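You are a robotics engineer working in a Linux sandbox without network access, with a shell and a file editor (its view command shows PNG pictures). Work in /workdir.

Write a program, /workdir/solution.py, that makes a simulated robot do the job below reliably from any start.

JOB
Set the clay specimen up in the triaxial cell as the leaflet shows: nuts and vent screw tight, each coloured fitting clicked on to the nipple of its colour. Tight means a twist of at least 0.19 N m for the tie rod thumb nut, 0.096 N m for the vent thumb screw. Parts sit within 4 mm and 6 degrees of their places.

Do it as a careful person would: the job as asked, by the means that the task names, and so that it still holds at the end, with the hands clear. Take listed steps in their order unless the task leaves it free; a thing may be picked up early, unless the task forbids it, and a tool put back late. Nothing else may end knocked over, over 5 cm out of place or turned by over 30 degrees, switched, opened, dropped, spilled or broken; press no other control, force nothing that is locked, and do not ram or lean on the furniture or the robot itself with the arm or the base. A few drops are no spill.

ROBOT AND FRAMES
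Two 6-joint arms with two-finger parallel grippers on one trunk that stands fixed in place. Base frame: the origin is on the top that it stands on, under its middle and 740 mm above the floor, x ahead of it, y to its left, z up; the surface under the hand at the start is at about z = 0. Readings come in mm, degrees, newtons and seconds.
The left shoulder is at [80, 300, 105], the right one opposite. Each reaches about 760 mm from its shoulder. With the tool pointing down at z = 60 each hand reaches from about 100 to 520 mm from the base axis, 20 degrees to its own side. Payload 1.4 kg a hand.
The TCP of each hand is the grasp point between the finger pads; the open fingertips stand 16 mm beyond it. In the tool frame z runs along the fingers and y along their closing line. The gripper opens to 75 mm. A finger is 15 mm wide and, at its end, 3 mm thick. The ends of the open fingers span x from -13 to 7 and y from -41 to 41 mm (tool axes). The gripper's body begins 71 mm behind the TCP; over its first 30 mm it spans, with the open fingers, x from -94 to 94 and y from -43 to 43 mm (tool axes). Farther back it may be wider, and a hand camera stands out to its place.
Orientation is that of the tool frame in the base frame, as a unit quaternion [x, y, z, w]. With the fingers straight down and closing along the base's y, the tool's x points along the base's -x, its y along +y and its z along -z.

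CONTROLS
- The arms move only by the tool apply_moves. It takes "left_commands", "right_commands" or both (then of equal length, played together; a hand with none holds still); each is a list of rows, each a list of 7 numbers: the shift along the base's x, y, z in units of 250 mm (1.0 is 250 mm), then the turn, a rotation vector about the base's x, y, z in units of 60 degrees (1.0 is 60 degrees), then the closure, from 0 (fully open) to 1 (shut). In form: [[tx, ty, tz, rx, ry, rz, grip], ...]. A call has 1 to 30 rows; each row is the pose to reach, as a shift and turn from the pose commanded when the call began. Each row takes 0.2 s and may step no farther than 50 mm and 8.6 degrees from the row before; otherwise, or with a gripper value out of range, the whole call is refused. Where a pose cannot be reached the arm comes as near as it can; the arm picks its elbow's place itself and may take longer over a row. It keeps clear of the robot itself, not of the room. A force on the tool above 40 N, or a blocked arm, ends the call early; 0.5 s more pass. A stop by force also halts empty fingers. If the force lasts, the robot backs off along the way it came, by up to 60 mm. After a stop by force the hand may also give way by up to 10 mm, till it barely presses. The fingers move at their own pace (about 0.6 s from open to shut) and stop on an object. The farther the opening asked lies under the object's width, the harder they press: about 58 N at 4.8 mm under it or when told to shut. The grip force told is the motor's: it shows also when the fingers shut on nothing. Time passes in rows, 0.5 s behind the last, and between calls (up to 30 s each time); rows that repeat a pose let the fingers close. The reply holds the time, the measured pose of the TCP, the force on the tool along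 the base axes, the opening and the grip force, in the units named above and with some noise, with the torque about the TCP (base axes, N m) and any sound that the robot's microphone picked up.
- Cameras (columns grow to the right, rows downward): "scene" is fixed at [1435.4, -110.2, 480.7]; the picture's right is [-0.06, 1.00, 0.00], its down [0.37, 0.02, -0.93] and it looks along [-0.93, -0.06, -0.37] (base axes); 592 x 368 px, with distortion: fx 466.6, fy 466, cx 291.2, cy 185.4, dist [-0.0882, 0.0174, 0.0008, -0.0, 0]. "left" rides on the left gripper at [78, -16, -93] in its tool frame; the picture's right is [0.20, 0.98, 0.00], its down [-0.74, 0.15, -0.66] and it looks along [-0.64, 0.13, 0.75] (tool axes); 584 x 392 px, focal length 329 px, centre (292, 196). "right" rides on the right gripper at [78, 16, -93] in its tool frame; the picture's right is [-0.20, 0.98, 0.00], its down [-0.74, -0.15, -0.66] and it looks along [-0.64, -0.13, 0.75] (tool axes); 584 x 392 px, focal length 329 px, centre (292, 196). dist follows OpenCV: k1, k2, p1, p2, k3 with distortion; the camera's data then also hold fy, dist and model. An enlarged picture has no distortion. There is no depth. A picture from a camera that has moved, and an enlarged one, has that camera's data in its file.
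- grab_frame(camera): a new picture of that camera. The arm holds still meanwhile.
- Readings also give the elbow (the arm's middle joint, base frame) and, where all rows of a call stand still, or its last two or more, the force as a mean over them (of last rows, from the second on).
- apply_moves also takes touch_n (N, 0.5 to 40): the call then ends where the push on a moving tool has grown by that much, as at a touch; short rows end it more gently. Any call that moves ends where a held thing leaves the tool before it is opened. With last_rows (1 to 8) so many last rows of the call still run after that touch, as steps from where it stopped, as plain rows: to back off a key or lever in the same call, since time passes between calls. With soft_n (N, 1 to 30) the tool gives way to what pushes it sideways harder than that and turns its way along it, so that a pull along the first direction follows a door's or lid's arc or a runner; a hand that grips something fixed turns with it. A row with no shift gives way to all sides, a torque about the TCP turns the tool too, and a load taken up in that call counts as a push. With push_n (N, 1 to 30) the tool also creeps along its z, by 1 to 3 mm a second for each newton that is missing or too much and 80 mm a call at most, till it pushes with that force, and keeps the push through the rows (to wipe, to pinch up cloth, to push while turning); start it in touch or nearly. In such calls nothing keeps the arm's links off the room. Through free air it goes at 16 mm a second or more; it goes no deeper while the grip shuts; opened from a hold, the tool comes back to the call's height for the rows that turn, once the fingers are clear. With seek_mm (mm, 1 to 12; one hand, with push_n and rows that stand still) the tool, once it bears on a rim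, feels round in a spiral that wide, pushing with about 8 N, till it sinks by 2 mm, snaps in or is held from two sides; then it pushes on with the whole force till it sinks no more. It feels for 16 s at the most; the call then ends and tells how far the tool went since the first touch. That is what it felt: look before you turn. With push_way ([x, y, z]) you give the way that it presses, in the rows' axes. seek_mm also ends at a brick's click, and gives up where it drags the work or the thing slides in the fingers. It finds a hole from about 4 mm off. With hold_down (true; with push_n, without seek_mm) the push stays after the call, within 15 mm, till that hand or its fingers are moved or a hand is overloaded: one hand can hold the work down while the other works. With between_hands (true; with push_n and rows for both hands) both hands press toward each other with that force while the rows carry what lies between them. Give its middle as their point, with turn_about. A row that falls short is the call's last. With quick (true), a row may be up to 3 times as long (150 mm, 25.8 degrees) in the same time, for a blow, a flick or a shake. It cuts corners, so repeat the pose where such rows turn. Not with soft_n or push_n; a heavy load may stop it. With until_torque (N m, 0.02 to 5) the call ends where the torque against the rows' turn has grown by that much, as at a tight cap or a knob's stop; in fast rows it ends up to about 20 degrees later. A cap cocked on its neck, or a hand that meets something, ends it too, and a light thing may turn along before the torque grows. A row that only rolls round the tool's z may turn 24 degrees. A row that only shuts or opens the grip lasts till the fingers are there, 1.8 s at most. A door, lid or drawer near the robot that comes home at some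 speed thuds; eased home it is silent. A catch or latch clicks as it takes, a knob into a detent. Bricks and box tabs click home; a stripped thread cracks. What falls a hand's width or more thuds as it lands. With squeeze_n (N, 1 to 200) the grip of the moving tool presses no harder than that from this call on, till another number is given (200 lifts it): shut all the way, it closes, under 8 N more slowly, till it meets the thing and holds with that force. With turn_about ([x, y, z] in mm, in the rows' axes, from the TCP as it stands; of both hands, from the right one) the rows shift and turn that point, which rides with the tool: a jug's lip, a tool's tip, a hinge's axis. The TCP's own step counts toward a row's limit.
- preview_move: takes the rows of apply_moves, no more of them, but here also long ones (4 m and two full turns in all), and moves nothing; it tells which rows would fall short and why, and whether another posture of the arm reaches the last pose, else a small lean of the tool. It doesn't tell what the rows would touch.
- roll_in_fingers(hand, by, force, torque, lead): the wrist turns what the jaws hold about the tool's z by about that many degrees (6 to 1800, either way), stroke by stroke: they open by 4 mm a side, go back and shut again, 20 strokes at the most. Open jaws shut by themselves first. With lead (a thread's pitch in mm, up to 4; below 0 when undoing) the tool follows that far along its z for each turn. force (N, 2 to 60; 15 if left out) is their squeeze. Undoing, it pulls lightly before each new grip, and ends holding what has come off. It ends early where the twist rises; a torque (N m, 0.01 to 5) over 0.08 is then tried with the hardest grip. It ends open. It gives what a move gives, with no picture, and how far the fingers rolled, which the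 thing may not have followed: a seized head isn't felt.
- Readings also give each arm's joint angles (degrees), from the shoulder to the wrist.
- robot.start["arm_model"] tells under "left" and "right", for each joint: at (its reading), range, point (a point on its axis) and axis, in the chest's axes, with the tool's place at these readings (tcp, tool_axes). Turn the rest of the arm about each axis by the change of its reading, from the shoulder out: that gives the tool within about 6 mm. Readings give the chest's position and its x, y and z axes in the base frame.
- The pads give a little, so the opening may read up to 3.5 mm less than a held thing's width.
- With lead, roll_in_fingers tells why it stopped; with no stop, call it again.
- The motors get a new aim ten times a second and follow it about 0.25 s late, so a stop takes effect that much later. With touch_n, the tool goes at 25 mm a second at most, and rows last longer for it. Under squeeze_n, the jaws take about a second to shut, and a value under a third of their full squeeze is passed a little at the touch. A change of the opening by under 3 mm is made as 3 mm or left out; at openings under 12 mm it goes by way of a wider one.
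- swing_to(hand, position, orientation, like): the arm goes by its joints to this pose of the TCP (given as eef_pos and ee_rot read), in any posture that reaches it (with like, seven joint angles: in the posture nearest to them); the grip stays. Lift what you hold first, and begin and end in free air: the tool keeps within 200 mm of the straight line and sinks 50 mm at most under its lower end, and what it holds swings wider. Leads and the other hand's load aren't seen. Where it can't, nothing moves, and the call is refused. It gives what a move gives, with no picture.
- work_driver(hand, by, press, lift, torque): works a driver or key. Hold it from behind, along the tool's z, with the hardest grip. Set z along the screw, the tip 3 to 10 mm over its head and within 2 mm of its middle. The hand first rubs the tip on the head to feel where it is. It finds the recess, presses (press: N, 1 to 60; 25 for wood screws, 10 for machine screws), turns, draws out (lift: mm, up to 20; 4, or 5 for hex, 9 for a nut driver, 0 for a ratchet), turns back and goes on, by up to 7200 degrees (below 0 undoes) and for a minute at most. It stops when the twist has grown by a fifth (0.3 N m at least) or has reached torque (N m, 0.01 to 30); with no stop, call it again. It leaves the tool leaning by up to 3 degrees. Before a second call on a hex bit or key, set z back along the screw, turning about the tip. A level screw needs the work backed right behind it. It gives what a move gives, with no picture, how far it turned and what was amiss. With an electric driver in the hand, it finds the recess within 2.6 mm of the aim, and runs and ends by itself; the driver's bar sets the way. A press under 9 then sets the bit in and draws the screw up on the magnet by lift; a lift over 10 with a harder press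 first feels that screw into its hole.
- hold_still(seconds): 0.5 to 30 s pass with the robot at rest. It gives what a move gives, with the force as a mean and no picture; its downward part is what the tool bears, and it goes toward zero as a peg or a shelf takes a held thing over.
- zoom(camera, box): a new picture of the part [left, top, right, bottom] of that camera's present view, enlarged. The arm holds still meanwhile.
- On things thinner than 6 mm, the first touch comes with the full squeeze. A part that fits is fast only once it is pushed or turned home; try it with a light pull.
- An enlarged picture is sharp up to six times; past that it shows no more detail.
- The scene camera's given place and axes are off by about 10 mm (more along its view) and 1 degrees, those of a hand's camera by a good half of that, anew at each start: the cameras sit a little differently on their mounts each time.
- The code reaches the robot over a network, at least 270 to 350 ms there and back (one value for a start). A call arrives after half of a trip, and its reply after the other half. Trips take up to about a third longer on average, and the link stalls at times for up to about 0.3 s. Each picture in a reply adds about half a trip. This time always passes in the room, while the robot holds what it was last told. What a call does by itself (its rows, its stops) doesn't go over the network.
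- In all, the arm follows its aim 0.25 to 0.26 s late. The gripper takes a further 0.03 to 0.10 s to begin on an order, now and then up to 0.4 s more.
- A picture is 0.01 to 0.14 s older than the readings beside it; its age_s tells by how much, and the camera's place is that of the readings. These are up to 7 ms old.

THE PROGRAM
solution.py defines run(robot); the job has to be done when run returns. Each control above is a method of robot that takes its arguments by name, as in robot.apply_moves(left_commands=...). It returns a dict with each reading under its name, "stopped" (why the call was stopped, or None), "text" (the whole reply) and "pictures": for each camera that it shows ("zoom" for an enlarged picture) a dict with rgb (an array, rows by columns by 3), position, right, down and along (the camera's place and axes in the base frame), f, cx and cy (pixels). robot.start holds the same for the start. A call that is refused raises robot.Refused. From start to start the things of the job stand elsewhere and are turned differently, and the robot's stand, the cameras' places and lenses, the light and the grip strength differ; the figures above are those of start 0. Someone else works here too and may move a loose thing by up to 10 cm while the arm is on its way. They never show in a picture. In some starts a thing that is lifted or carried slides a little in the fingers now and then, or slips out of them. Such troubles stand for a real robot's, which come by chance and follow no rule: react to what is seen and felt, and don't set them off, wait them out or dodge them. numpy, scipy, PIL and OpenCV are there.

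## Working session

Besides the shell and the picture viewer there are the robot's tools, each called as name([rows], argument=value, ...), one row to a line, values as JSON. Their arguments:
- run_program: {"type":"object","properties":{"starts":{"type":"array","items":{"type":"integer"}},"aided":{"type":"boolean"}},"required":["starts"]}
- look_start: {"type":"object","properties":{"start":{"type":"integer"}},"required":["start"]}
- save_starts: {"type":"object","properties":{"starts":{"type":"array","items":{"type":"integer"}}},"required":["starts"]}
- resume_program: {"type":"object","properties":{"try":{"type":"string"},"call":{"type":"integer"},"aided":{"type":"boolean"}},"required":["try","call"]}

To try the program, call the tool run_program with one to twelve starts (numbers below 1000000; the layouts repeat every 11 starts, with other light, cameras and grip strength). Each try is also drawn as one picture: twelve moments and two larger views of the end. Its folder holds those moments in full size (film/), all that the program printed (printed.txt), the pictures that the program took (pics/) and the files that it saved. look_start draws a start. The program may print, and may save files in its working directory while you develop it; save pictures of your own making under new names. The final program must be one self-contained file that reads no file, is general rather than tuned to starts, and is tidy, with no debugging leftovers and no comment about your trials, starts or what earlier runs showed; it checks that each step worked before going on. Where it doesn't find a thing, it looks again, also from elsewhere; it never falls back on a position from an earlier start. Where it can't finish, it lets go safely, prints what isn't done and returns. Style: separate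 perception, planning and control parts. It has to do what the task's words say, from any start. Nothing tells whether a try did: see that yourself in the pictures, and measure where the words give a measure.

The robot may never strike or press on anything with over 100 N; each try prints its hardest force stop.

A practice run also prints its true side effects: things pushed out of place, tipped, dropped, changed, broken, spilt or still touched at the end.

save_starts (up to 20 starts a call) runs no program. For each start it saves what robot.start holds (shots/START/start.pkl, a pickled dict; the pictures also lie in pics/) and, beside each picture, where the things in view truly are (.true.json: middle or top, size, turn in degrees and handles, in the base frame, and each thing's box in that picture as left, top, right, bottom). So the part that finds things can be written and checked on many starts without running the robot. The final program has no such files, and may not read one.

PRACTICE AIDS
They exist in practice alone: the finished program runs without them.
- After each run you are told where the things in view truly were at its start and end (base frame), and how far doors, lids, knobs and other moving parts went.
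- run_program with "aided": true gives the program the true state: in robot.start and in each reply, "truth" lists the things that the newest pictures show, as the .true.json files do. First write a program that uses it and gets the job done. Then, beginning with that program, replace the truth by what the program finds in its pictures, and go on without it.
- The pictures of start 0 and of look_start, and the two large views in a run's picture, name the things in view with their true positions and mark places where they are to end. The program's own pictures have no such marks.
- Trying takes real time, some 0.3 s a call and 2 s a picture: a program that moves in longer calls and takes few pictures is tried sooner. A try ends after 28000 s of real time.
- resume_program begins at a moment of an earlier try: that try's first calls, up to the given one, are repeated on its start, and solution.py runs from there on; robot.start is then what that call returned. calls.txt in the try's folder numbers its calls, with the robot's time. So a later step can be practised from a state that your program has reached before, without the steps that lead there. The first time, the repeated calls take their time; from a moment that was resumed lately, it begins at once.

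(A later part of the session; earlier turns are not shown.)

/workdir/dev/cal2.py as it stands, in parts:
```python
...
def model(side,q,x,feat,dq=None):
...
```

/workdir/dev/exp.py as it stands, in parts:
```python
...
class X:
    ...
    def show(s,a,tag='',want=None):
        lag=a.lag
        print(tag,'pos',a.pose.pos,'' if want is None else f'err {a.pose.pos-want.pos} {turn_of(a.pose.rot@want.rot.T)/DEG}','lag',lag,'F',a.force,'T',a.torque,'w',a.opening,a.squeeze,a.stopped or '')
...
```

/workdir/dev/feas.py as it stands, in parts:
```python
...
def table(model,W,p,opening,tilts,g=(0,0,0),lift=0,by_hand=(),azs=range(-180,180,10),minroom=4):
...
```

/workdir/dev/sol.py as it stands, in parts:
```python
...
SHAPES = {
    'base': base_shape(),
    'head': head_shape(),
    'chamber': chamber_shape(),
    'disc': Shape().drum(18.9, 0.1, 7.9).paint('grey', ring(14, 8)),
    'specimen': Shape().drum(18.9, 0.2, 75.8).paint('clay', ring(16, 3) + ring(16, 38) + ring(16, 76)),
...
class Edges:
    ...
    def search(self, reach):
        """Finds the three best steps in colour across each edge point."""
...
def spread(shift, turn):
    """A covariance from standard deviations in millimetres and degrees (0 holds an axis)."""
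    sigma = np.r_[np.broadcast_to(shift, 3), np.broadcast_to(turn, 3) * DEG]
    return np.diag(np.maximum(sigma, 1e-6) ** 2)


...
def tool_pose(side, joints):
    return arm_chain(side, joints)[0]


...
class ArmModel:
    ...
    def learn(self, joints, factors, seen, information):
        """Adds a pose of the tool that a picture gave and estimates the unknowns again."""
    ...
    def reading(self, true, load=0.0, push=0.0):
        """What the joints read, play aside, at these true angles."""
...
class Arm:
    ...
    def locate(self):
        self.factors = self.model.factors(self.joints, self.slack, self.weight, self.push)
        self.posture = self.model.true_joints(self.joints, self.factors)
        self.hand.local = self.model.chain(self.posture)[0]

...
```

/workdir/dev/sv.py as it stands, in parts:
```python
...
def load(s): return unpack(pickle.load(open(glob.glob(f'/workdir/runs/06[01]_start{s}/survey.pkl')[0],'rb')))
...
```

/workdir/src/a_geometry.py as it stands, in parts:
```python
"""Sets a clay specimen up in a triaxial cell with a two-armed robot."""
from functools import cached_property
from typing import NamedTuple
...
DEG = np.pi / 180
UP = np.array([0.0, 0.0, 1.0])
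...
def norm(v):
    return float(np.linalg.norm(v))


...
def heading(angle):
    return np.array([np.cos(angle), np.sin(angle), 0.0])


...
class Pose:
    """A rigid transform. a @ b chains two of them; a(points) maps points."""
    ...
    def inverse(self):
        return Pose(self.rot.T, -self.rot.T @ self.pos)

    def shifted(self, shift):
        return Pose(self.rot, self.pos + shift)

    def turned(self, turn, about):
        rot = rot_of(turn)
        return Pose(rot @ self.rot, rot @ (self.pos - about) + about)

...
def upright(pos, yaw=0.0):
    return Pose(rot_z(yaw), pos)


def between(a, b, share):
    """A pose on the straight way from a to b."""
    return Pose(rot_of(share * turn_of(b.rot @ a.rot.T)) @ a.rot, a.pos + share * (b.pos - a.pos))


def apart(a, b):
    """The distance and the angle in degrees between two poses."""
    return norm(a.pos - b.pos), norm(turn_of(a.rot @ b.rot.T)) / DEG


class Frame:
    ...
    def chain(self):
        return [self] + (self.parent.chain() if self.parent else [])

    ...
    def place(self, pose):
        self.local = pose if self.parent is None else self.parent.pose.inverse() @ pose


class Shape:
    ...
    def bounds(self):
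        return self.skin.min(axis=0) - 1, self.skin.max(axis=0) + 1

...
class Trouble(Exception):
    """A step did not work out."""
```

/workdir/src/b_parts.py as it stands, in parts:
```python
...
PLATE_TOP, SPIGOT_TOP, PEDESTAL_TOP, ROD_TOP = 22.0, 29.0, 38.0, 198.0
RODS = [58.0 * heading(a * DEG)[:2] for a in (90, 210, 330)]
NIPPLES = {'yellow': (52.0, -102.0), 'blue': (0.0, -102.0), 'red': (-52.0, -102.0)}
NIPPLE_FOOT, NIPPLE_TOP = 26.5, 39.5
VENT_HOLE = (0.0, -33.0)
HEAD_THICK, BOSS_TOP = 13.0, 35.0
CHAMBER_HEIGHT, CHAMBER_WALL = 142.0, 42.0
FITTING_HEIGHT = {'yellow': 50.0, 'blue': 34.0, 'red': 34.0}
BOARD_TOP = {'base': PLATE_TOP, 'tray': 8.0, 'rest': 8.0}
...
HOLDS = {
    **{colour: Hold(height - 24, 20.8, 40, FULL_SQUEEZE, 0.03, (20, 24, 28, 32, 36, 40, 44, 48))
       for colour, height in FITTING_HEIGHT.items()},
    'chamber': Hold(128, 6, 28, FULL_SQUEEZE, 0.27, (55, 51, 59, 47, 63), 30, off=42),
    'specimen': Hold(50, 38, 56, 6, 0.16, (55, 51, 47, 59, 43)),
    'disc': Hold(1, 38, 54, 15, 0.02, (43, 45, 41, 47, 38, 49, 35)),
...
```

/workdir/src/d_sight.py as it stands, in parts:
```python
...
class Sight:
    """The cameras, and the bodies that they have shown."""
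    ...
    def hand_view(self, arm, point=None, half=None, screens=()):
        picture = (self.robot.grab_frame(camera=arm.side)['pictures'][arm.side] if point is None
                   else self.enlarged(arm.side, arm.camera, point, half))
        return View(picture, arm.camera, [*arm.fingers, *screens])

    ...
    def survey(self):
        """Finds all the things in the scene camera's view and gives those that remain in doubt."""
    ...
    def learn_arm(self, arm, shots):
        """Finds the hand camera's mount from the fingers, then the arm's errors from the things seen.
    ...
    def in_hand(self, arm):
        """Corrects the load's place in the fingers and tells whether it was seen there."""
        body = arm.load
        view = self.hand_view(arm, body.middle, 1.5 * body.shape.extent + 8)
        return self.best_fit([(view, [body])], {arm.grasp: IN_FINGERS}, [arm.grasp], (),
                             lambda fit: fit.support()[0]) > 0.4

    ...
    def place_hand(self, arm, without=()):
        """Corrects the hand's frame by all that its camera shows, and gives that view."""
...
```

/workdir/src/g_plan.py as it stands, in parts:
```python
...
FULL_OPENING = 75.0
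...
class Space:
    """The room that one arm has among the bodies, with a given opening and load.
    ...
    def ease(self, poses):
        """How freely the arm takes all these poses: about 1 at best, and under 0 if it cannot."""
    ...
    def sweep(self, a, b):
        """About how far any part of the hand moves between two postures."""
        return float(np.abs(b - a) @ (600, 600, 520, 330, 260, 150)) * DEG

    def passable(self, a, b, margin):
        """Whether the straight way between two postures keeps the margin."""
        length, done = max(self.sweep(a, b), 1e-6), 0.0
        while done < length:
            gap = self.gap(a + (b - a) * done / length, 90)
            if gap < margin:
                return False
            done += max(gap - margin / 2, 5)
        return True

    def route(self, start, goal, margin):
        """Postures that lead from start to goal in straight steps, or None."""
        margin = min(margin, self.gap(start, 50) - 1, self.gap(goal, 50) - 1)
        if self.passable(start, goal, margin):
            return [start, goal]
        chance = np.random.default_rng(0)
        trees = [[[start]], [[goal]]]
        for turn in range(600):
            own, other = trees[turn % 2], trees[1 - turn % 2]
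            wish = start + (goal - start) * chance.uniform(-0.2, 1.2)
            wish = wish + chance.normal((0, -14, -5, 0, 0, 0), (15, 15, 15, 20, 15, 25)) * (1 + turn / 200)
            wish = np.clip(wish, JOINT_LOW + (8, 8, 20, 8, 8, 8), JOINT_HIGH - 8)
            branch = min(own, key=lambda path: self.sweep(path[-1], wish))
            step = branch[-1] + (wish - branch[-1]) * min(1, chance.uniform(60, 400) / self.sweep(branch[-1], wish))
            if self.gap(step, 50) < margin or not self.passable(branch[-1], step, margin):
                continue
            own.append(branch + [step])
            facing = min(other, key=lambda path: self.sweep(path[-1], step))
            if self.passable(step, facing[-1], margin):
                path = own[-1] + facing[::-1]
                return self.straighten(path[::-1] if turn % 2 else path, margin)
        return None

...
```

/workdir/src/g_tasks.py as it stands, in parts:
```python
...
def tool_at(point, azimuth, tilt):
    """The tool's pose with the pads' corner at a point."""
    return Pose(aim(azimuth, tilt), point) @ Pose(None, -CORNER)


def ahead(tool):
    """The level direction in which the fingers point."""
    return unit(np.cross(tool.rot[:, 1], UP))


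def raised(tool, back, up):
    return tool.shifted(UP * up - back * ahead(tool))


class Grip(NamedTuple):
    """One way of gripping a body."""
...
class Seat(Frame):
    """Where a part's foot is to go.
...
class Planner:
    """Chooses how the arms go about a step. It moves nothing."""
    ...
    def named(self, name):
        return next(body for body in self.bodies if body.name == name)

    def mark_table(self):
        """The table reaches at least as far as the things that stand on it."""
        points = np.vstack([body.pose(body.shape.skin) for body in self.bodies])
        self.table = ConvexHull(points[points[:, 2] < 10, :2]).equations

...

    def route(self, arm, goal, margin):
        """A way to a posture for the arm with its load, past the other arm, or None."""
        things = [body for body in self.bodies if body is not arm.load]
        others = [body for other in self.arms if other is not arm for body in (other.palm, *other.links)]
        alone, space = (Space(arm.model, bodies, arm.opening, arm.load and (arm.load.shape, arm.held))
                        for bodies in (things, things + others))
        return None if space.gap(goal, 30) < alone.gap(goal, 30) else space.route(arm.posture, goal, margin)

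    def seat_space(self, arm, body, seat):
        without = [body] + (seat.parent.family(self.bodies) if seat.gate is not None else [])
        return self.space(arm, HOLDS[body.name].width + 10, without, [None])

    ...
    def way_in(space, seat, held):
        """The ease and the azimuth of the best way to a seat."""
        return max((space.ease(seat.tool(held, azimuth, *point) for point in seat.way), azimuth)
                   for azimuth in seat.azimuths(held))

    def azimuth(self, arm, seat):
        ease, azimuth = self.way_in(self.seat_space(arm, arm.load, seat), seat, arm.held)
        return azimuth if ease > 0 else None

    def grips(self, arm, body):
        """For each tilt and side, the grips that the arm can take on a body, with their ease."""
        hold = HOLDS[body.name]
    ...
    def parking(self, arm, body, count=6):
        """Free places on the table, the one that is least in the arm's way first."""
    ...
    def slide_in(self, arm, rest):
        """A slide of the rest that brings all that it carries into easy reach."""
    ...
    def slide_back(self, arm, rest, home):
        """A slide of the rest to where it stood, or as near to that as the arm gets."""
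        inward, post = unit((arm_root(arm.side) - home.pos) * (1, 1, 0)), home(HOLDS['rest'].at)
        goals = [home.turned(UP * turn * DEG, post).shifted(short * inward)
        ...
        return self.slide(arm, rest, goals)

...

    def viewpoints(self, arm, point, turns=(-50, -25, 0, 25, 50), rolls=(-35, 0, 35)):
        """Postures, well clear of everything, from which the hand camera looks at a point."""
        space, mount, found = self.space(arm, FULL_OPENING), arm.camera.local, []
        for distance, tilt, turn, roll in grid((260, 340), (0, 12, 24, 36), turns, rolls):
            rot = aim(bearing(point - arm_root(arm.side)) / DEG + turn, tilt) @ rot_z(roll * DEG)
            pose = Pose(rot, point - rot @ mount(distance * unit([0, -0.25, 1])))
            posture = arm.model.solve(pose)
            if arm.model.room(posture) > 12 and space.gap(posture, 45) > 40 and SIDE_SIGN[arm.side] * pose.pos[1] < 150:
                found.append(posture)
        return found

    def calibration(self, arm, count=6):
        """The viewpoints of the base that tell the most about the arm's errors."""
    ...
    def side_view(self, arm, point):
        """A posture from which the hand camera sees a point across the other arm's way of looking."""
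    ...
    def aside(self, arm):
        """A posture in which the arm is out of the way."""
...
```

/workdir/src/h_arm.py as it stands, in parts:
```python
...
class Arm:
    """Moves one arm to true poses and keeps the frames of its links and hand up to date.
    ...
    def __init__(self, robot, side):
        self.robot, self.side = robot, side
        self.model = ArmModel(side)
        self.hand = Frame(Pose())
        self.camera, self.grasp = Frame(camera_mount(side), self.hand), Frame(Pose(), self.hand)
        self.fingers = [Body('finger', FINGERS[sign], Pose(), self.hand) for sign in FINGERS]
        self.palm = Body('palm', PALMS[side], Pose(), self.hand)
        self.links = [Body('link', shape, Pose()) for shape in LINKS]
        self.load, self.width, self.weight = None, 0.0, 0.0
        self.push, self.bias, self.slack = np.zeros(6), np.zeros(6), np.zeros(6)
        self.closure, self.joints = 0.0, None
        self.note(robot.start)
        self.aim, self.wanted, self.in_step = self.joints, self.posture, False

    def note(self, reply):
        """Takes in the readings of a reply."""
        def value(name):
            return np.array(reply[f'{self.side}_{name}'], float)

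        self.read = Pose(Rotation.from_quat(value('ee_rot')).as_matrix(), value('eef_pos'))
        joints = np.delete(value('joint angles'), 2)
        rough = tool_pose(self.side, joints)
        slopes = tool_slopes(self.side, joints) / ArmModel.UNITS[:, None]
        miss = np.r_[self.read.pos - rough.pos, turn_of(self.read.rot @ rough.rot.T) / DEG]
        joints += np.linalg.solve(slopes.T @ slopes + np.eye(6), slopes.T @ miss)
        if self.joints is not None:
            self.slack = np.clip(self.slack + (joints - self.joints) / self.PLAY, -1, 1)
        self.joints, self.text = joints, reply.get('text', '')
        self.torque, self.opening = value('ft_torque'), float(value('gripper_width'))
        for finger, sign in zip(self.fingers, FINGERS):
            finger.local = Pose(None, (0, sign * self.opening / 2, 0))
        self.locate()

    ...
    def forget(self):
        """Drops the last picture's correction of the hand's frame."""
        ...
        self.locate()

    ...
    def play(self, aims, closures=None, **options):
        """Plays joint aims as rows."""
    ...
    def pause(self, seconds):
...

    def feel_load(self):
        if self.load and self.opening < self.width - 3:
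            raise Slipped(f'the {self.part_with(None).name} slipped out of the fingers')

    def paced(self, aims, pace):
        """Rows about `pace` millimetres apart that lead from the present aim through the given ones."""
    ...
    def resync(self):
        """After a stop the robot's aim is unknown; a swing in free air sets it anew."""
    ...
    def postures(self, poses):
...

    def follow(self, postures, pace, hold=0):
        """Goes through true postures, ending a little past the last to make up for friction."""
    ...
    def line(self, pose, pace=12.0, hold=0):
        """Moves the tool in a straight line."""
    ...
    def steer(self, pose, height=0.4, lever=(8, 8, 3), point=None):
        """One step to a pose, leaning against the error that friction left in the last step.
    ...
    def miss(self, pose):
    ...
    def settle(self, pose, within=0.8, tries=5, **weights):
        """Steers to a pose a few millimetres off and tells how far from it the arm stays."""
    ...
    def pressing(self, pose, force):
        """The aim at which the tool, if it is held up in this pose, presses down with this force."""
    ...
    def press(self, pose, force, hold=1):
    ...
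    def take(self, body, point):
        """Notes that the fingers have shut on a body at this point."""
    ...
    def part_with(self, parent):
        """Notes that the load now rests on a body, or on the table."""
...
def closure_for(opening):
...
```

```bash
cd /workdir; python3 - <<'E'
p='/workdir/src/h_arm.py'; t=open(p).read()
t=t.replace("self.opening < self.width - 3:","self.opening < self.width - min(3, self.width / 2):")
t=t.replace("        self.closure, self.joints = 0.0, None\n","        self.closure, self.joints, self.heard = 0.0, None, ''\n")
t=t.replace("        self.joints, self.text = joints, reply.get('text', '')\n","        self.joints, self.text = joints, reply.get('text', '')\n        self.heard += ''.join(line for line in self.text.splitlines() if line.startswith('heard'))\n")
open(p,'w').write(t)
p='/workdir/src/g_plan.py'; t=open(p).read()
old=t[t.index("    def passable(self"):t.index("        chance = np.random")]
new='''    def passable(self, a, b, margin):
        """Whether the straight way between two postures keeps the margin that each posture needs."""
        length, done = max(self.sweep(a, b), 1e-6), 0.0
        while done < length:
            joints = a + (b - a) * done / length
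            gap, needed = self.gap(joints, 90), margin(joints)
            if gap < needed:
                return False
            done += max(gap - needed / 2, 5)
        return True

    def route(self, start, goal, wanted):
        """Postures that lead from start to goal in straight steps, or None.

        The margin grows from what there is at the two ends to the wanted one.
        """
        ends = [(end, self.gap(end, wanted + 1) - 1) for end in (start, goal)]

        def margin(joints):
            return min(wanted, *(gap + 0.08 * self.sweep(joints, end) for end, gap in ends))

        if self.passable(start, goal, margin):
            return [start, goal]
'''
t=t.replace(old,new).replace("if self.gap(step, 50) < margin or not","if self.gap(step, 50) < wanted or not")
open(p,'w').write(t)
p='/workdir/src/g_tasks.py'; t=open(p).read()
old=t[t.index("    def route(self, arm"):t.index("    def seat_space")]
new='''    def surroundings(self, arm, more=()):
        """The room for the arm as it is, with its load."""
        things = [body for body in self.bodies if arm.load not in body.chain()]
        return Space(arm.model, [*things, *more], arm.opening, arm.load and (arm.load.shape, arm.held))

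    def route(self, arm, goal, margin):
        """A way to a posture, past the other arm, or None."""
        space = self.surroundings(arm, [body for other in self.arms if other is not arm
                                        for body in (other.palm, *other.links)])
        if space.gap(goal, 30) < self.surroundings(arm).gap(goal, 30):
            return None
        return space.route(arm.posture, goal, margin) or space.route(arm.posture, goal, margin / 2)

'''
t=t.replace(old,new); open(p,'w').write(t)
E
cat > src/i_skills.py <<'E'


# =====================================================================================
# Control: picking, placing, fitting and screwing
# =====================================================================================
class Skills:
    """What the two arms can do, by the planner's choices and checked by sight and touch."""

    def __init__(self, robot):
        self.left, self.right = Arm(robot, 'left'), Arm(robot, 'right')
        self.sight = Sight(robot)
        self.plan = Planner(self.sight.bodies, (self.left, self.right))
        self.eye = None  # the left arm, while its camera watches the cell from the side

    def travel(self, arm, goal, margin=16, pace=36):
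        """Takes an arm to a posture, round the things and the other arm."""
        for _ in range(3):
            if self.plan.surroundings(arm).gap(arm.posture, 5) < 4:
                arm.line(raised(arm.pose, 5, 14))
        arm.forget()
        route, other = self.plan.route(arm, goal, margin), self.left if arm is self.right else self.right
        if route is None and np.abs(other.posture - self.plan.aside(other)).max() > 5:
            self.stand_aside(other)
            route = self.plan.route(arm, goal, margin)
        if route is None:
            raise Trouble(f'there is no free way for the {arm.side} arm')
        self.eye = None if arm is self.eye else self.eye
        arm.resync()
        arm.follow(route, pace - 20 * arm.weight, hold=1)

    def go(self, arm, pose):
        arm.forget()
        self.travel(arm, arm.postures([pose])[0])

    def stand_aside(self, arm):
        self.travel(arm, self.plan.aside(arm), 30, 42)

    def watch(self, point):
        """Has the left hand's camera watch a point from the side, where it can."""
        posture = None if self.eye else self.plan.side_view(self.left, point)
        if posture is not None:
            self.left.grip(FULL_OPENING, hold=1)
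            self.travel(self.left, posture, 25)
            self.left.pause(1.5)
            self.sight.place_hand(self.left)
            self.eye = self.left

    def look(self, arm, point, half, target=None, doubt=STANDING):
        arm.pause(0.7)
        watched = self.eye and self.eye is not arm and point[2] > 150
        return self.sight.look(arm, point, half, target, doubt, self.eye if watched else None)

    def find_again(self, arm, body):
        """Looks for a body from one viewpoint after another, first nearby and then all over the table."""
        last, base = body.pose.pos * (1, 1, 0), self.plan.named('base').pose.pos
        arm.grip(FULL_OPENING, hold=1)
        for point, turn, reach in ((last, 0, 130), (last, 50, 170), (last, -50, 170), (base, 0, None), (base, 50, None)):
            for posture in self.plan.viewpoints(arm, point, (turn, turn / 2), (0,))[:1]:
                self.travel(arm, posture, 25)
            arm.pause(0.7)
            if self.sight.search(arm, body, reach):
                return
        raise Trouble(f'the {body.name} is not to be seen standing anywhere')

    def fetch(self, arm, body, choose):
        """Picks a body up by the grip that `choose` plans, and gives the goal that was planned with it."""
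        for attempt in range(4):
            if attempt:
                self.find_again(arm, body)
            _, grip, goal = choose()
            if grip and self.close_on(arm, grip):
                if HOLDS[body.name].lift:
                    arm.line(raised(arm.pose, 0, HOLDS[body.name].lift), 10, hold=1)
                    self.sight.in_hand(arm)
                return goal
        raise Trouble(f'the {body.name} could not be gripped')

    def close_on(self, arm, grip):
        body, hold = grip.body, HOLDS[grip.body.name]
        arm.grip(hold.opening, hold=2)
        self.go(arm, grip.tool(1))
        doubt = STANDING + spread(0, (0, 0, 1.5 * body.shape.turns))
        point = grip.point if body.shape.extent > 75 else body.middle
        if not self.look(arm, point, np.clip(body.shape.extent + 25, 45, 90), body, doubt):
            return False
        arm.follow(arm.postures([grip.tool(share) for share in (0.9, 0.7, 0.5, 0.3, 0.1)]), 8)
        if arm.settle(grip.tool()) < 4:
            arm.grip(0, hold.squeeze, hold=6)
            if max(hold.width - 4.5, 1.2) < arm.opening < hold.width + 2:
                arm.take(body, grip.point)
                return True
            arm.grip(hold.opening)
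        arm.line(grip.tool(1))
        return False

    def way_to(self, arm, seat):
        """A function that gives the tool's pose with the load a given way above and before its seat."""
        azimuth = self.plan.azimuth(arm, seat)
        return lambda up, back=0.0: seat.tool(arm.held, azimuth, back, up)

    def lower(self, arm, tool, force=2.0):
        """Sets the load down from a few millimetres up, and takes its weight off the arm."""
        arm.line(tool(7), 6)
        arm.settle(tool(6))
        for up in np.arange(4.5, -3, -1.5):
            arm.steer(tool(up), 0.4 * (up > 2))
        self.bear_down(arm, tool, force)

    @staticmethod
    def bear_down(arm, tool, force, within=4.0):
        arm.press(tool(0), force)
        if arm.miss(tool(0))[2] < -within:
            raise Trouble(f'the {arm.load.name} does not go down on its seat')
        arm.weight = 0.0
        arm.press(tool(0), 0)

    @staticmethod
    def release(arm, seat, spread_by=12.0):
        """Opens the fingers from a load that is on its seat."""
        arm.grip(arm.width + spread_by)
        body = arm.part_with(seat.parent)
        body.place(upright((*body.pose.pos[:2], seat.pose.pos[2]), body.pose.yaw))
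        return body

    @staticmethod
    def rise_from(arm, body):
        arm.line(raised(arm.pose, 0, body.shape.bounds[1][2] - HOLDS[body.name].low + 20), 10)

    def stand(self, arm, seat):
        """Stands the load on the table."""
        tool = self.way_to(arm, seat)
        self.go(arm, tool(24))
        self.sight.in_hand(arm)
        self.lower(arm, tool)
        self.rise_from(arm, self.release(arm, seat, 18))

    def stack(self, arm, seat):
        """Takes the load in between two rods, sets it down and draws the hand out again."""
        tool, rails = self.way_to(arm, seat), np.array([-60.0, 0, -60])
        self.go(arm, tool(11, 85))
        self.sight.in_hand(arm)
        arm.settle(tool(10, 85), 1.5)
        self.insist(self.look(arm, seat.pose.pos - 45 * ahead(arm.pose), 95), 'the cell')
        for back in (85, 85, *range(80, -1, -8)):
            arm.steer(tool(10, back), point=rails)
        self.insist(self.look(arm, seat.pose.pos + 10 * UP, 60), 'the cell')
        self.lower(arm, tool)
        start = arm.pose
        self.release(arm, seat, HOLDS[arm.load.name].width + 2.5 - arm.width)
        for back, up in ((2, 3), (5, 6), (9, 9), (15, 12), (22, 15), (30, 18), (40, 18), (50, 18)):
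            arm.steer(raised(start, back, up))
        arm.line(raised(start, 105, 22))

    def insert(self, arm, seat, tool, mouth, half=45, lever=(8, 8, 3)):
        """Starts the load on to or into its counterpart, which it meets `mouth` over the seat."""
        def sunk():
            return arm.miss(tool(mouth))[2] > 2.2

        for _ in range(4):
            for up in (10, 8, 8):
                arm.steer(tool(mouth + up), lever=lever)
            self.insist(self.look(arm, seat.pose.pos + (mouth + 5) * UP, half), 'the cell')
            for up in (7, 6, 5, 4, 3, 2, 1, 0, -1, -2, -3, -4.5, -6):
                arm.steer(tool(mouth + up), 0.4 * (up > 1), lever)
                if up < -2 and sunk():
                    return
            if self.feel_for_hole(arm, tool(mouth), sunk, 0.8 if seat.keyed else 6):
                return
            arm.line(tool(mouth + 12), 6)
        raise Trouble(f'the {arm.load.name} does not go on')

    @staticmethod
    def feel_for_hole(arm, pose, sunk, twist):
        """Rubs the load round in widening circles, turning it to and fro, till it sinks."""
        for radius in (0, 1.5, 2.5, 3.5, 4.5):
            arm.play([arm.pressing(pose.turned(twist * DEG * np.sin(3 * angle) * UP, pose(arm.point))
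                                   .shifted(radius * heading(angle)), 2.0) for angle in np.linspace(0, 2 * np.pi, 19)])
            if sunk():
                return True
        return False

    @staticmethod
    def descend(arm, tool, to, step=6.0, lever=(8, 8, 3)):
        """Slides the load down along what guides it."""
        arm.push, start = np.zeros(6), -arm.miss(tool(0))[2]
        for up in np.linspace(start, to, 2 + int(abs(start - to) / step))[1:]:
            arm.steer(tool(up), 0, lever)

    @staticmethod
    def click(arm, tool):
        """Presses the load home with harder and harder pushes, and tries it with a light pull."""
        arm.heard = ''
        for force in (16, 21, 26, 31, 37, 44):
            arm.press(tool(2), 10)
            light, rows = (arm.aim, arm.push), arm.paced([arm.pressing(tool(2), force)], 25)
            arm.push = light[1]
            with suppress(Stopped):
                arm.play(rows + rows[-1:] * 2 + rows[-2::-1] + [light[0]])
            if 'snap' in arm.heard or 'click' in arm.heard:
                break
        arm.press(tool(0), 0)
        arm.press(tool(0), -2.5, hold=2)
        risen = -arm.miss(tool(0))[2]
        arm.press(tool(0), 0)
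        if risen > 4.5:
            raise Trouble(f'the {arm.load.name} fitting does not click on')

    @staticmethod
    def swing(arm, body, tilt, start, end, step, force=0.0):
        """Aims that turn the hand about a screw's axis from one azimuth to another."""
        corner = body.pose.pos + HOLDS[body.name].low * UP
        azimuths = np.linspace(start, end, 1 + int(np.ceil(abs(end - start) / step)))[1:]
        arm.bias = np.zeros(6)
        return [arm.pressing(tool_at(corner, azimuth, tilt), force) for azimuth in azimuths]

    def straddle(self, arm, body):
        """Brings the open fingers round a screw, at the start of its widest stroke, which it gives."""
        arc = self.plan.arc(arm, body)
        if arc is None:
            raise Trouble(f'there is no room to turn the {body.name}')
        grip = Grip(body, arc[2], arc[0])
        arm.grip(HOLDS[body.name].width + 13, hold=2)
        self.go(arm, grip.tool(0.8))
        self.gauge(arm, body)
        arm.follow(arm.postures([grip.tool(share) for share in (0.7, 0.5, 0.3, 0.1)]), 8)
        arm.settle(grip.tool(), 1.2)
        return arc

    def gauge(self, arm, body):
        self.insist(self.look(arm, body.middle, 45, body, spread((0.3, 0.3, 1.5), 0)), f'the {body.name}')

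    def run_down(self, arm, body, seat, pitch, leave):
        """Turns a screw down, stroke by stroke, till it is `leave` millimetres from its seat."""
        tilt, low, high = self.straddle(arm, body)
        width, drop = HOLDS[body.name].width, pitch * (high - low) / 360
        pinch, stalls = 2.8, 0
        while stalls < 4:
            height = body.pose.pos[2] - seat.pose.pos[2]
            strokes = min(4, int((height - leave) / drop + 0.5))
            if strokes < 1:
                return
            for count in (min(strokes, 2), strokes - 2):
                turn, back = (self.swing(arm, body, tilt, *ends, 22) for ends in ((high, low), (low, high)))
                rows = back[-1:] + turn + turn[-1:] * 2 + back + back[-1:]
                closures = [closure_for(width - pinch)] * (len(turn) + 2) + [closure_for(width + 13)] * (len(back) + 2)
                arm.play(rows * count, closures * count, quick=True)
                body.local = body.local.shifted(-max(count, 0) * drop * UP)
            self.gauge(arm, body)
            if height - (body.pose.pos[2] - seat.pose.pos[2]) < 0.3 * strokes * drop:
                if height < 1.2:
                    return
                pinch, stalls = pinch + 0.6, stalls + 1
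        raise Trouble(f'the {body.name} does not run down its thread')

    def tighten(self, arm, body, arc, twist, squeeze):
        """Turns a screw that the open fingers are round till they slip on it with at least this twist."""
        tilt, low, high = arc
        low = max(low, high - 80)
        for _ in range(14):
            arm.grip(0, squeeze, hold=5)
            rows = self.swing(arm, body, tilt, high, low, 6)
            arm.play(rows + rows[-1:])
            felt = abs(arm.torque[2])
            arm.grip(HOLDS[body.name].width + 13, hold=2)
            if felt > twist:
                return
            squeeze *= 1.25 if felt > 0.6 * twist else 1
            arm.play(self.swing(arm, body, tilt, low, high, 7.5))
        raise Trouble(f'the {body.name} does not get tight')

    @staticmethod
    def insist(seen, what):
        if not seen:
            raise Trouble(f'{what} is not seen where it should be')
E
cat > src/j_job.py <<'E'


# =====================================================================================
# The job, in the leaflet's order
# =====================================================================================
class Job(Skills):
    """The steps. Each can be begun again after a trouble."""

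    def __init__(self, robot):
        super().__init__(robot)
        self.seated, self.rest_home = {}, None

    def steps(self):
        rods = range(len(RODS))
        return [
            ('finding the parts', self.find_parts),
            *((f'the {colour} fitting', self.connect, colour) for colour in ('red', 'blue', 'yellow')),
            ('setting the chamber aside', self.park, 'chamber'),
            ('setting the specimen aside', self.park, 'specimen'),
            ('setting the loading pad aside', self.park, 'pad'),
            ('drawing the disc rest nearer', self.draw_rest),
            ('the lower disc', self.pile, 'disc', PEDESTAL_TOP),
            ('the specimen', self.pile, 'specimen', PEDESTAL_TOP + 8),
            ('the upper disc', self.pile, 'disc', PEDESTAL_TOP + 84),
            ('the loading pad', self.pile, 'pad', PEDESTAL_TOP + 92),
            ('putting the disc rest back', self.return_rest),
            ('the chamber', self.set_chamber),
            ('the head', self.set_head),
            *((f'washer {rod + 1}', self.set_washer, rod) for rod in rods),
            *(step for rod in rods for step in ((f'starting nut {rod + 1}', self.start_nut, rod),
                                                (f'running nut {rod + 1} down', self.run_nut, rod))),
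            *((f'tightening nut {rod + 1}', self.tighten_nut, rod) for rod in (2, 1, 0, 2)),
            ('starting the vent screw', self.start_vent),
            ('tightening the vent screw', self.tighten_vent),
            ('the ram', self.set_ram),
        ]

    def carry_out(self, step, *arguments):
        for tries_left in (3, 2, 1, 0):
            try:
                return step(*arguments)
            except Trouble:
                if not tries_left:
                    raise

    def seat(self, at, **how):
        return Seat(Pose(None, at), self.plan.named('base'), **how)

    def top(self):
        return self.plan.named('base').pose((0, 0, ROD_TOP - 8))

    def bring(self, arm, name, seat):
        """Has the arm hold a loose part of this name, gripped so that it can go to the seat."""
        if arm.load is None:
            loose = [body for body in self.sight.bodies if body.name == name and body not in self.seated.values()]
            body = loose[0] if len(loose) == 1 else max(loose, key=lambda body: self.plan.grip(arm, body, [seat])[0])
            self.fetch(arm, body, lambda: self.plan.grip(arm, body, [seat]))
        return arm.load

    def confirm(self, arm, body, seat, key, height=3.0):
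        """Looks whether a part that was let go is on its seat."""
        doubt = spread((1.5, 1.5, 1.5), (1, 1, 0.5 * body.shape.turns))
        if not self.look(arm, body.middle, np.clip(body.shape.extent + 25, 50, 95), body, doubt):
            with suppress(Trouble):
                self.find_again(arm, body)
        off = body.pose.pos - seat.pose.pos
        if norm(off[:2]) > 3.3 or abs(off[2]) > height:
            raise Trouble(f'the {body.name} is not on its seat')
        self.seated[key] = body

    def find_parts(self):
        self.sight.bodies.clear()
        doubtful = self.sight.survey()
        self.plan.mark_table()
        self.insist(self.plan.named('base') not in doubtful, 'the cell base')
        for arm in (self.right, self.left):
            self.calibrate(arm)
        for body in doubtful:
            if body.name != 'leaflet':
                self.find_again(self.left if body.name in NIPPLES else self.right, body)
        self.plan.mark_table()
        self.rest_home = self.plan.named('rest').pose

    def calibrate(self, arm):
        """Learns an arm's errors from pictures of the base out of different postures."""
        arm.model.learn(arm.joints, arm.factors, arm.read, np.linalg.inv(spread((4, 4, 2), 100)))
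        shots = []
        for posture in self.plan.calibration(arm):
            self.travel(arm, posture, 35, 42)
            arm.pause(0.5)
            shots.append((self.sight.hand_view(arm), arm.joints, arm.slack))
        self.insist(self.sight.learn_arm(arm, shots) >= 3, 'the cell base')
        if arm is self.right:
            self.stand_aside(arm)

    def connect(self, colour):
        arm, seat = self.left, self.seat((*NIPPLES[colour], NIPPLE_FOOT), way=((0, -2), (0, 35)))
        body, mouth = self.bring(arm, colour, seat), NIPPLE_TOP - NIPPLE_FOOT
        tool = self.way_to(arm, seat)
        self.go(arm, tool(mouth + 20))
        self.sight.in_hand(arm)
        self.insert(arm, seat, tool, mouth, 55)
        self.descend(arm, tool, 2)
        self.click(arm, tool)
        self.rise_from(arm, self.release(arm, seat, 14))
        self.confirm(arm, body, seat, colour)
        if len(self.seated) == len(NIPPLES):
            self.stand_aside(arm)

    def park(self, name):
        arm, body = self.right, self.plan.named(name)
        if arm.load is None:
            seat = self.fetch(arm, body, lambda: self.plan.grip(arm, body, self.plan.parking(arm, body)))
        else:
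            seat = self.plan.parking(arm, body)[0]
        self.stand(arm, seat)
        self.plan.parked.append(body)

    def slide_rest(self, choose):
        arm, rest, post = self.right, self.plan.named('rest'), Pose(None, HOLDS['rest'].at)
        if arm.load:
            self.release(arm, Seat(rest.pose), 18)
        goal = self.fetch(arm, rest, choose)
        path = [between(rest.pose @ post, goal @ post, share) @ (arm.held @ post).inverse()
                for share in np.linspace(0, 1, 16)[1:]]
        arm.follow(arm.postures(path), 6, hold=1)
        arm.settle(path[-1], 2.0, 3)
        self.release(arm, Seat(goal), 18)
        arm.line(raised(arm.pose, 12, 36), 10)
        if not self.look(arm, rest.pose((35, 0, 15)), 90, rest, spread((4, 4, 0), (0, 0, 4))):
            self.find_again(arm, rest)

    def draw_rest(self):
        self.slide_rest(lambda: self.plan.slide_in(self.right, self.plan.named('rest')))

    def return_rest(self):
        rest = self.plan.named('rest')
        self.slide_rest(lambda: self.plan.slide_back(self.right, rest, self.rest_home))
        distance, angle = apart(rest.pose, self.rest_home)
        if distance > 43 or angle > 24:
            raise Trouble('the disc rest is not back in its place')

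    def pile(self, name, height):
        arm, seat = self.right, self.seat((0, 0, height), way=((0, -2), (0, 12), (50, 20), (105, 22)), gate=210)
        body = self.bring(arm, name, seat)
        self.stack(arm, seat)
        self.confirm(arm, body, seat, height)

    def set_chamber(self):
        clear = ROD_TOP - PLATE_TOP + 16
        arm, seat = self.right, self.seat((0, 0, PLATE_TOP), way=((0, 0), (0, 40), (0, clear + 5)))
        body, mouth = self.bring(arm, 'chamber', seat), SPIGOT_TOP - PLATE_TOP
        tool = self.way_to(arm, seat)
        self.go(arm, tool(clear))
        self.sight.in_hand(arm)
        arm.settle(tool(clear), 1.5)
        self.insist(self.look(arm, self.top() + 25 * UP, 110), 'the cell')
        arm.settle(tool(clear - 3), 1.5)
        for up in np.arange(clear - 10, mouth + 12, -8):
            arm.steer(tool(up), 0.3)
        self.insert(arm, seat, tool, mouth, 90)
        self.bear_down(arm, tool, 6)
        self.rise_from(arm, self.release(arm, seat, 15))
        body.place(seat.pose)
        self.seated['chamber'] = body

    def set_head(self):
        height, lever = PLATE_TOP + CHAMBER_HEIGHT, (25, 25, 58)
        arm, mouth = self.right, ROD_TOP - height
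        seat = self.seat((0, 0, height), way=((0, 0), (0, mouth + 18)), keyed=True)
        body = self.bring(arm, 'head', seat)
        tool = self.way_to(arm, seat)
        self.go(arm, tool(mouth + 18))
        self.watch(self.top())
        self.sight.in_hand(arm)
        self.insert(arm, seat, tool, mouth, 90, lever)
        self.descend(arm, tool, 0, lever=lever)
        self.bear_down(arm, tool, 2)
        self.rise_from(arm, self.release(arm, seat, 15))
        self.confirm(arm, body, seat, 'head')

    def start_on(self, name, seat, mouth):
        """Fetches a small part and starts it on its rod or in its hole; gives it and its way."""
        arm = self.right
        body = self.bring(arm, name, seat)
        tool = self.way_to(arm, seat)
        self.go(arm, tool(mouth + 16))
        self.watch(self.top())
        self.sight.in_hand(arm)
        self.insert(arm, seat, tool, mouth)
        return body, tool

    def rod_seat(self, rod, height):
        return self.seat((*RODS[rod], height), way=((0, 6), (0, ROD_TOP - height + 18)))

    def set_washer(self, rod):
        arm, seat = self.right, self.rod_seat(rod, HEAD_TOP)
        body, tool = self.start_on('washer', seat, ROD_TOP - HEAD_TOP)
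        self.descend(arm, tool, 5)
        self.release(arm, seat)
        body.place(seat.pose)
        arm.line(raised(arm.pose, 0, 36), 10)
        self.confirm(arm, body, seat, ('washer', rod))

    def catch_thread(self, arm, seat, tool, height):
        """Turns the load a little under a light push, so that its thread takes, and lets it go."""
        self.descend(arm, tool, height)
        arm.press(tool(height), 2.5)
        pose, foot = tool(height), seat.pose.pos
        turns = self.plan.free_turn(arm, pose, foot)
        arm.play([arm.pressing(pose.turned(turn * DEG * UP, foot), 2.5) for turn in turns])
        arm.press(pose.turned(turns[-1] * DEG * UP, foot), 0)
        body = self.release(arm, seat, 13)
        body.place(seat.pose.shifted(height * UP))
        self.rise_from(arm, body)

    def start_nut(self, rod):
        seat = self.rod_seat(rod, NUT_SEAT)
        body, tool = self.start_on('nut', seat, ROD_TOP - NUT_SEAT)
        self.catch_thread(self.right, seat, tool, 7)
        self.confirm(self.right, body, seat, ('nut', rod), 11)

    def run_nut(self, rod):
        """A nut that bears on the head before the others are near it would tip the head."""
        self.run_down(self.right, self.seated['nut', rod], self.rod_seat(rod, NUT_SEAT), NUT_PITCH, 0.5)
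        self.rise_from(self.right, self.seated['nut', rod])

    def tighten_nut(self, rod):
        arm, body = self.right, self.seated['nut', rod]
        self.tighten(arm, body, self.straddle(arm, body), 1.4 * NUT_TIGHT, 45)
        self.rise_from(arm, body)

    def vent_seat(self):
        return self.seat((*VENT_HOLE, HEAD_TOP - 8), way=((0, 3), (0, 28)))

    def start_vent(self):
        body, tool = self.start_on('vent screw', self.vent_seat(), 8)
        self.catch_thread(self.right, self.vent_seat(), tool, 5.8)
        self.confirm(self.right, body, self.vent_seat(), 'vent screw', 7.5)

    def tighten_vent(self):
        arm, body = self.right, self.seated['vent screw']
        arc = self.run_down(arm, body, self.vent_seat(), VENT_PITCH, 0.1)
        self.tighten(arm, body, arc, 1.6 * VENT_TIGHT, 25)
        self.rise_from(arm, body)

    def set_ram(self):
        arm, height = self.right, PEDESTAL_TOP + 108
        mouth = HEAD_TOP - HEAD_THICK + BOSS_TOP - height
        seat = self.seat((0, 0, height), way=((0, 0), (0, mouth + 18)))
        body, tool = self.start_on('ram', seat, mouth)
        self.descend(arm, tool, 0)
        self.bear_down(arm, tool, 1.5)
        self.rise_from(arm, self.release(arm, seat, 15))
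        self.confirm(arm, body, seat, 'ram')

    def withdraw(self):
        """Stands on the table whatever is still in a hand, and takes both arms out of the way."""
        for arm in (self.right, self.left):
            if arm.load:
                with suppress(Trouble):
                    self.stand(arm, self.plan.parking(arm, arm.load)[0])
            with suppress(Trouble):
                self.stand_aside(arm)


def run(robot):
    job = Job(robot)
    steps = job.steps()
    for done, (_, *step) in enumerate(steps):
        try:
            job.carry_out(*step)
        except Trouble as trouble:
            print(f'Stopped: {trouble}. Not done:', ', '.join(name for name, *_ in steps[done:]))
            break
    job.withdraw()
E
python3 - <<'E'
p='/workdir/src/a_geometry.py'; t=open(p).read()
t=t.replace("from functools import","from contextlib import suppress\nfrom functools import"); open(p,'w').write(t)
p='/workdir/src/b_parts.py'; t=open(p).read()
t=t.replace("FITTING_HEIGHT = {","""HEAD_TOP = PLATE_TOP + CHAMBER_HEIGHT + HEAD_THICK
NUT_SEAT = HEAD_TOP + 3
NUT_PITCH, VENT_PITCH = 1.25, 1.0
NUT_TIGHT, VENT_TIGHT = 0.19, 0.096  # newton metres
FITTING_HEIGHT = {""").replace("CHAMBER_HEIGHT, CHAMBER_WALL = 142.0, 42.0","CHAMBER_HEIGHT = 142.0"); open(p,'w').write(t)
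p='/workdir/src/i_skills.py'; t=open(p).read()
t=t.replace("""        tilt, low, high = self.straddle(arm, body)
""","""        tilt, low, high = arc = self.straddle(arm, body)
""").replace("""            if strokes < 1:
                return
""","""            if strokes < 1:
                return arc
""").replace("""                if height < 1.2:
                    return
""","""                if height < 1.2:
                    return arc
""").replace('''till it is `leave` millimetres from its seat."""''','''till it is `leave` millimetres from its seat; gives the stroke."""''')
open(p,'w').write(t)
p='/workdir/src/g_tasks.py'; t=open(p).read()
t=t.replace('''        ease, azimuth = self.way_in(self.seat_space(arm, arm.load, seat), seat, arm.held)
        return azimuth if ease > 0 else None
''','''        ease, azimuth = self.way_in(self.seat_space(arm, arm.load, seat), seat, arm.held)
        if ease < 0 and len(seat.azimuths(arm.held)) > 1:
            raise Trouble(f'the {arm.load.name} cannot go to its seat as it is held')
        return azimuth
''')
t=t.replace('''    def viewpoints(self''','''    def free_turn(self, arm, pose, axis):
        """Angles through which the hand can turn its load clockwise from a pose."""
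        space, turns = self.space(arm, arm.opening, [arm.load]), [0.0]
        while turns[-1] > -90 and space.ease([pose.turned((turns[-1] - 6) * DEG * UP, axis)]) > 0.05:
            turns.append(turns[-1] - 6)
        return turns

    def viewpoints(self''')
open(p,'w').write(t)
E
python3 dev/build.py; python3 -c "
import sys; sys.path.insert(0,'dev'); import sol; print('ok')"; wc -l dev/sol.py
```

```text
ok
2475 dev/sol.py
```

```bash
cd /workdir; wc -l src/*.py | tail -12; cat > dev/dry2.py <<'E'
"""kinematic dry run of the whole job with surveyed worlds: python3 dry2.py [starts]"""
import sys,pickle,time,traceback,glob; sys.path.insert(0,'/workdir/dev')
import sol
from sol import *
np.set_printoptions(precision=1,suppress=True,linewidth=170)
M=pickle.load(open('/workdir/dev/models.pkl','rb'))
class Rb:
    class Refused(Exception): pass
    def __init__(s,st): s.start=pickle.load(open(f'/workdir/shots/{st%11}/start.pkl','rb')); s.t=0; s.calls=0
J=None; V='-v' in sys.argv
def play(a,aims,closures=None,**o):
    if not len(aims): return
    k=3 if o.get('quick') else 1; P=[tool_pose(a.side,q) for q in [a.aim]+list(aims)]
    for p,q in zip(P,P[1:]):
        d,t=apart(p,q); assert d<=50*k and t<=8.6*k,('row',d,t)
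    if closures: a.closure=closures[-1]
    a.aim=aims[-1]; a.robot.t+=len(aims)*.2+.9; a.robot.calls+=1
    a.joints=a.model.reading(a.wanted,a.weight,a.push); a.opening=75*(1-a.closure)
    if a.opening<1: a.opening=a.width if a.load else HOLDS[J.tgt.name].width-1.5
    a.heard='snap'; a.torque=np.array([0,0,.3]); a.locate()
Arm.play=play; Arm.pause=lambda a,s:None; Arm.resync=lambda a:None
for n in('look','in_hand','place_hand'): setattr(Sight,n,lambda *a,**k:True)
def find_again(s,a,b): raise Trouble('find_again '+b.name)
Skills.find_again=find_again
def wrap_(cls,name,show):
    f=getattr(cls,name)
    def g(s,*a,**k):
        r=f(s,*a,**k); show(s,a,r); return r
    setattr(cls,name,g)
OUT=[]
def gs(r): return 'NONE' if r[1] is None else f'{r[0]:.2f} az{r[1].azimuth:.0f} t{r[1].tilt}'+(f' s{r[1].side}' if r[1].side else '')
wrap_(Planner,'grip',lambda s,a,r:OUT.append(gs(r)+(f' @{r[2].pose.pos[:2].round()}' if r[2] and not r[2].parent else '')))
wrap_(Planner,'slide',lambda s,a,r:OUT.append(gs(r)+(f' {a[1].pose.pos[:2].round()},{a[1].pose.yaw/DEG:.0f}->{r[2].pos[:2].round()},{r[2].yaw/DEG:.0f}' if r[2] else '')))
wrap_(Planner,'azimuth',lambda s,a,r:OUT.append(f'->az{r:.0f}'))
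wrap_(Planner,'arc',lambda s,a,r:OUT.append(f'arc{r and tuple(map(int,r))}'))
wrap_(Planner,'side_view',lambda s,a,r:OUT.append('EYE'+('none' if r is None else str(a[0].model.chain(r)[0].pos.round()) if V else '')))
wrap_(Skills,'stand_aside',lambda s,a,r:OUT.append('aside'))
co=Skills.close_on
def close_on(s,a,g): s.tgt=g.body; return co(s,a,g)
Skills.close_on=close_on
st=Skills.straddle
def straddle(s,a,b): s.tgt=b; return st(s,a,b)
Skills.straddle=straddle
def setup(s):
    global J
    rb=Rb(s); J=Job(rb); W,cam,_=pickle.load(open(f'/workdir/dev/sw{s}.pkl','rb'))
    for b in W: b.shape=SHAPES[b.name]
    J.sight.bodies+=W
    for a in(J.left,J.right): a.model,a.camera.local=M[s,a.side]; a.locate(); a.wanted=a.posture
    J.plan.mark_table(); J.rest_home=J.plan.named('rest').pose; J.stand_aside(J.right); OUT.clear(); return J
if __name__=='__main__':
  for s in [int(x) for x in sys.argv[1:] if x[0]!='-'] or range(11,22):
    J=setup(s); T=time.process_time(); print('== layout',s%11)
    for name,*step in J.steps()[1:]:
        t=time.process_time(); OUT.clear(); err=''
        try: step[0](*step[1:])
        except Trouble as e: err='!!! '+str(e)
        except Exception: traceback.print_exc(); err='!!! crash'
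        if V or err or '-p' in sys.argv: print(f'  {name}: {time.process_time()-t:.0f}s',*OUT,err,flush=True)
        if err: break
    else: J.withdraw()
    print('  cpu',round(time.process_time()-T),'sim',round(J.right.robot.t),'calls',J.right.robot.calls,flush=True)
E
cd dev; export OMP_NUM_THREADS=1; timeout 500 python3 dry2.py -v 11
```

```text
   319 src/a_geometry.py
   143 src/b_parts.py
   419 src/d_fit.py
   194 src/d_sight.py
    89 src/e_kin.py
   134 src/f_hand.py
   127 src/g_plan.py
   284 src/g_tasks.py
   216 src/h_arm.py
   274 src/i_skills.py
   276 src/j_job.py
  2475 total
== layout 0
  the red fitting: 1s 0.32 az-42 t48 ->az-42 
  the blue fitting: 1s 0.35 az-42 t44 ->az-42 
  the yellow fitting: 1s 0.61 az-30 t44 ->az-36 aside 
  setting the chamber aside: 1s 0.99 az6 t55 s1 @[360. 145.] ->az60 
  setting the specimen aside: 1s 0.99 az12 t55 @[240. 160.] ->az66 
  setting the loading pad aside: 1s 0.92 az12 t46 @[ 555. -260.] ->az6 
  drawing the disc rest nearer: 1s NONE !!! find_again rest
  cpu 7 sim 243 calls 143
```

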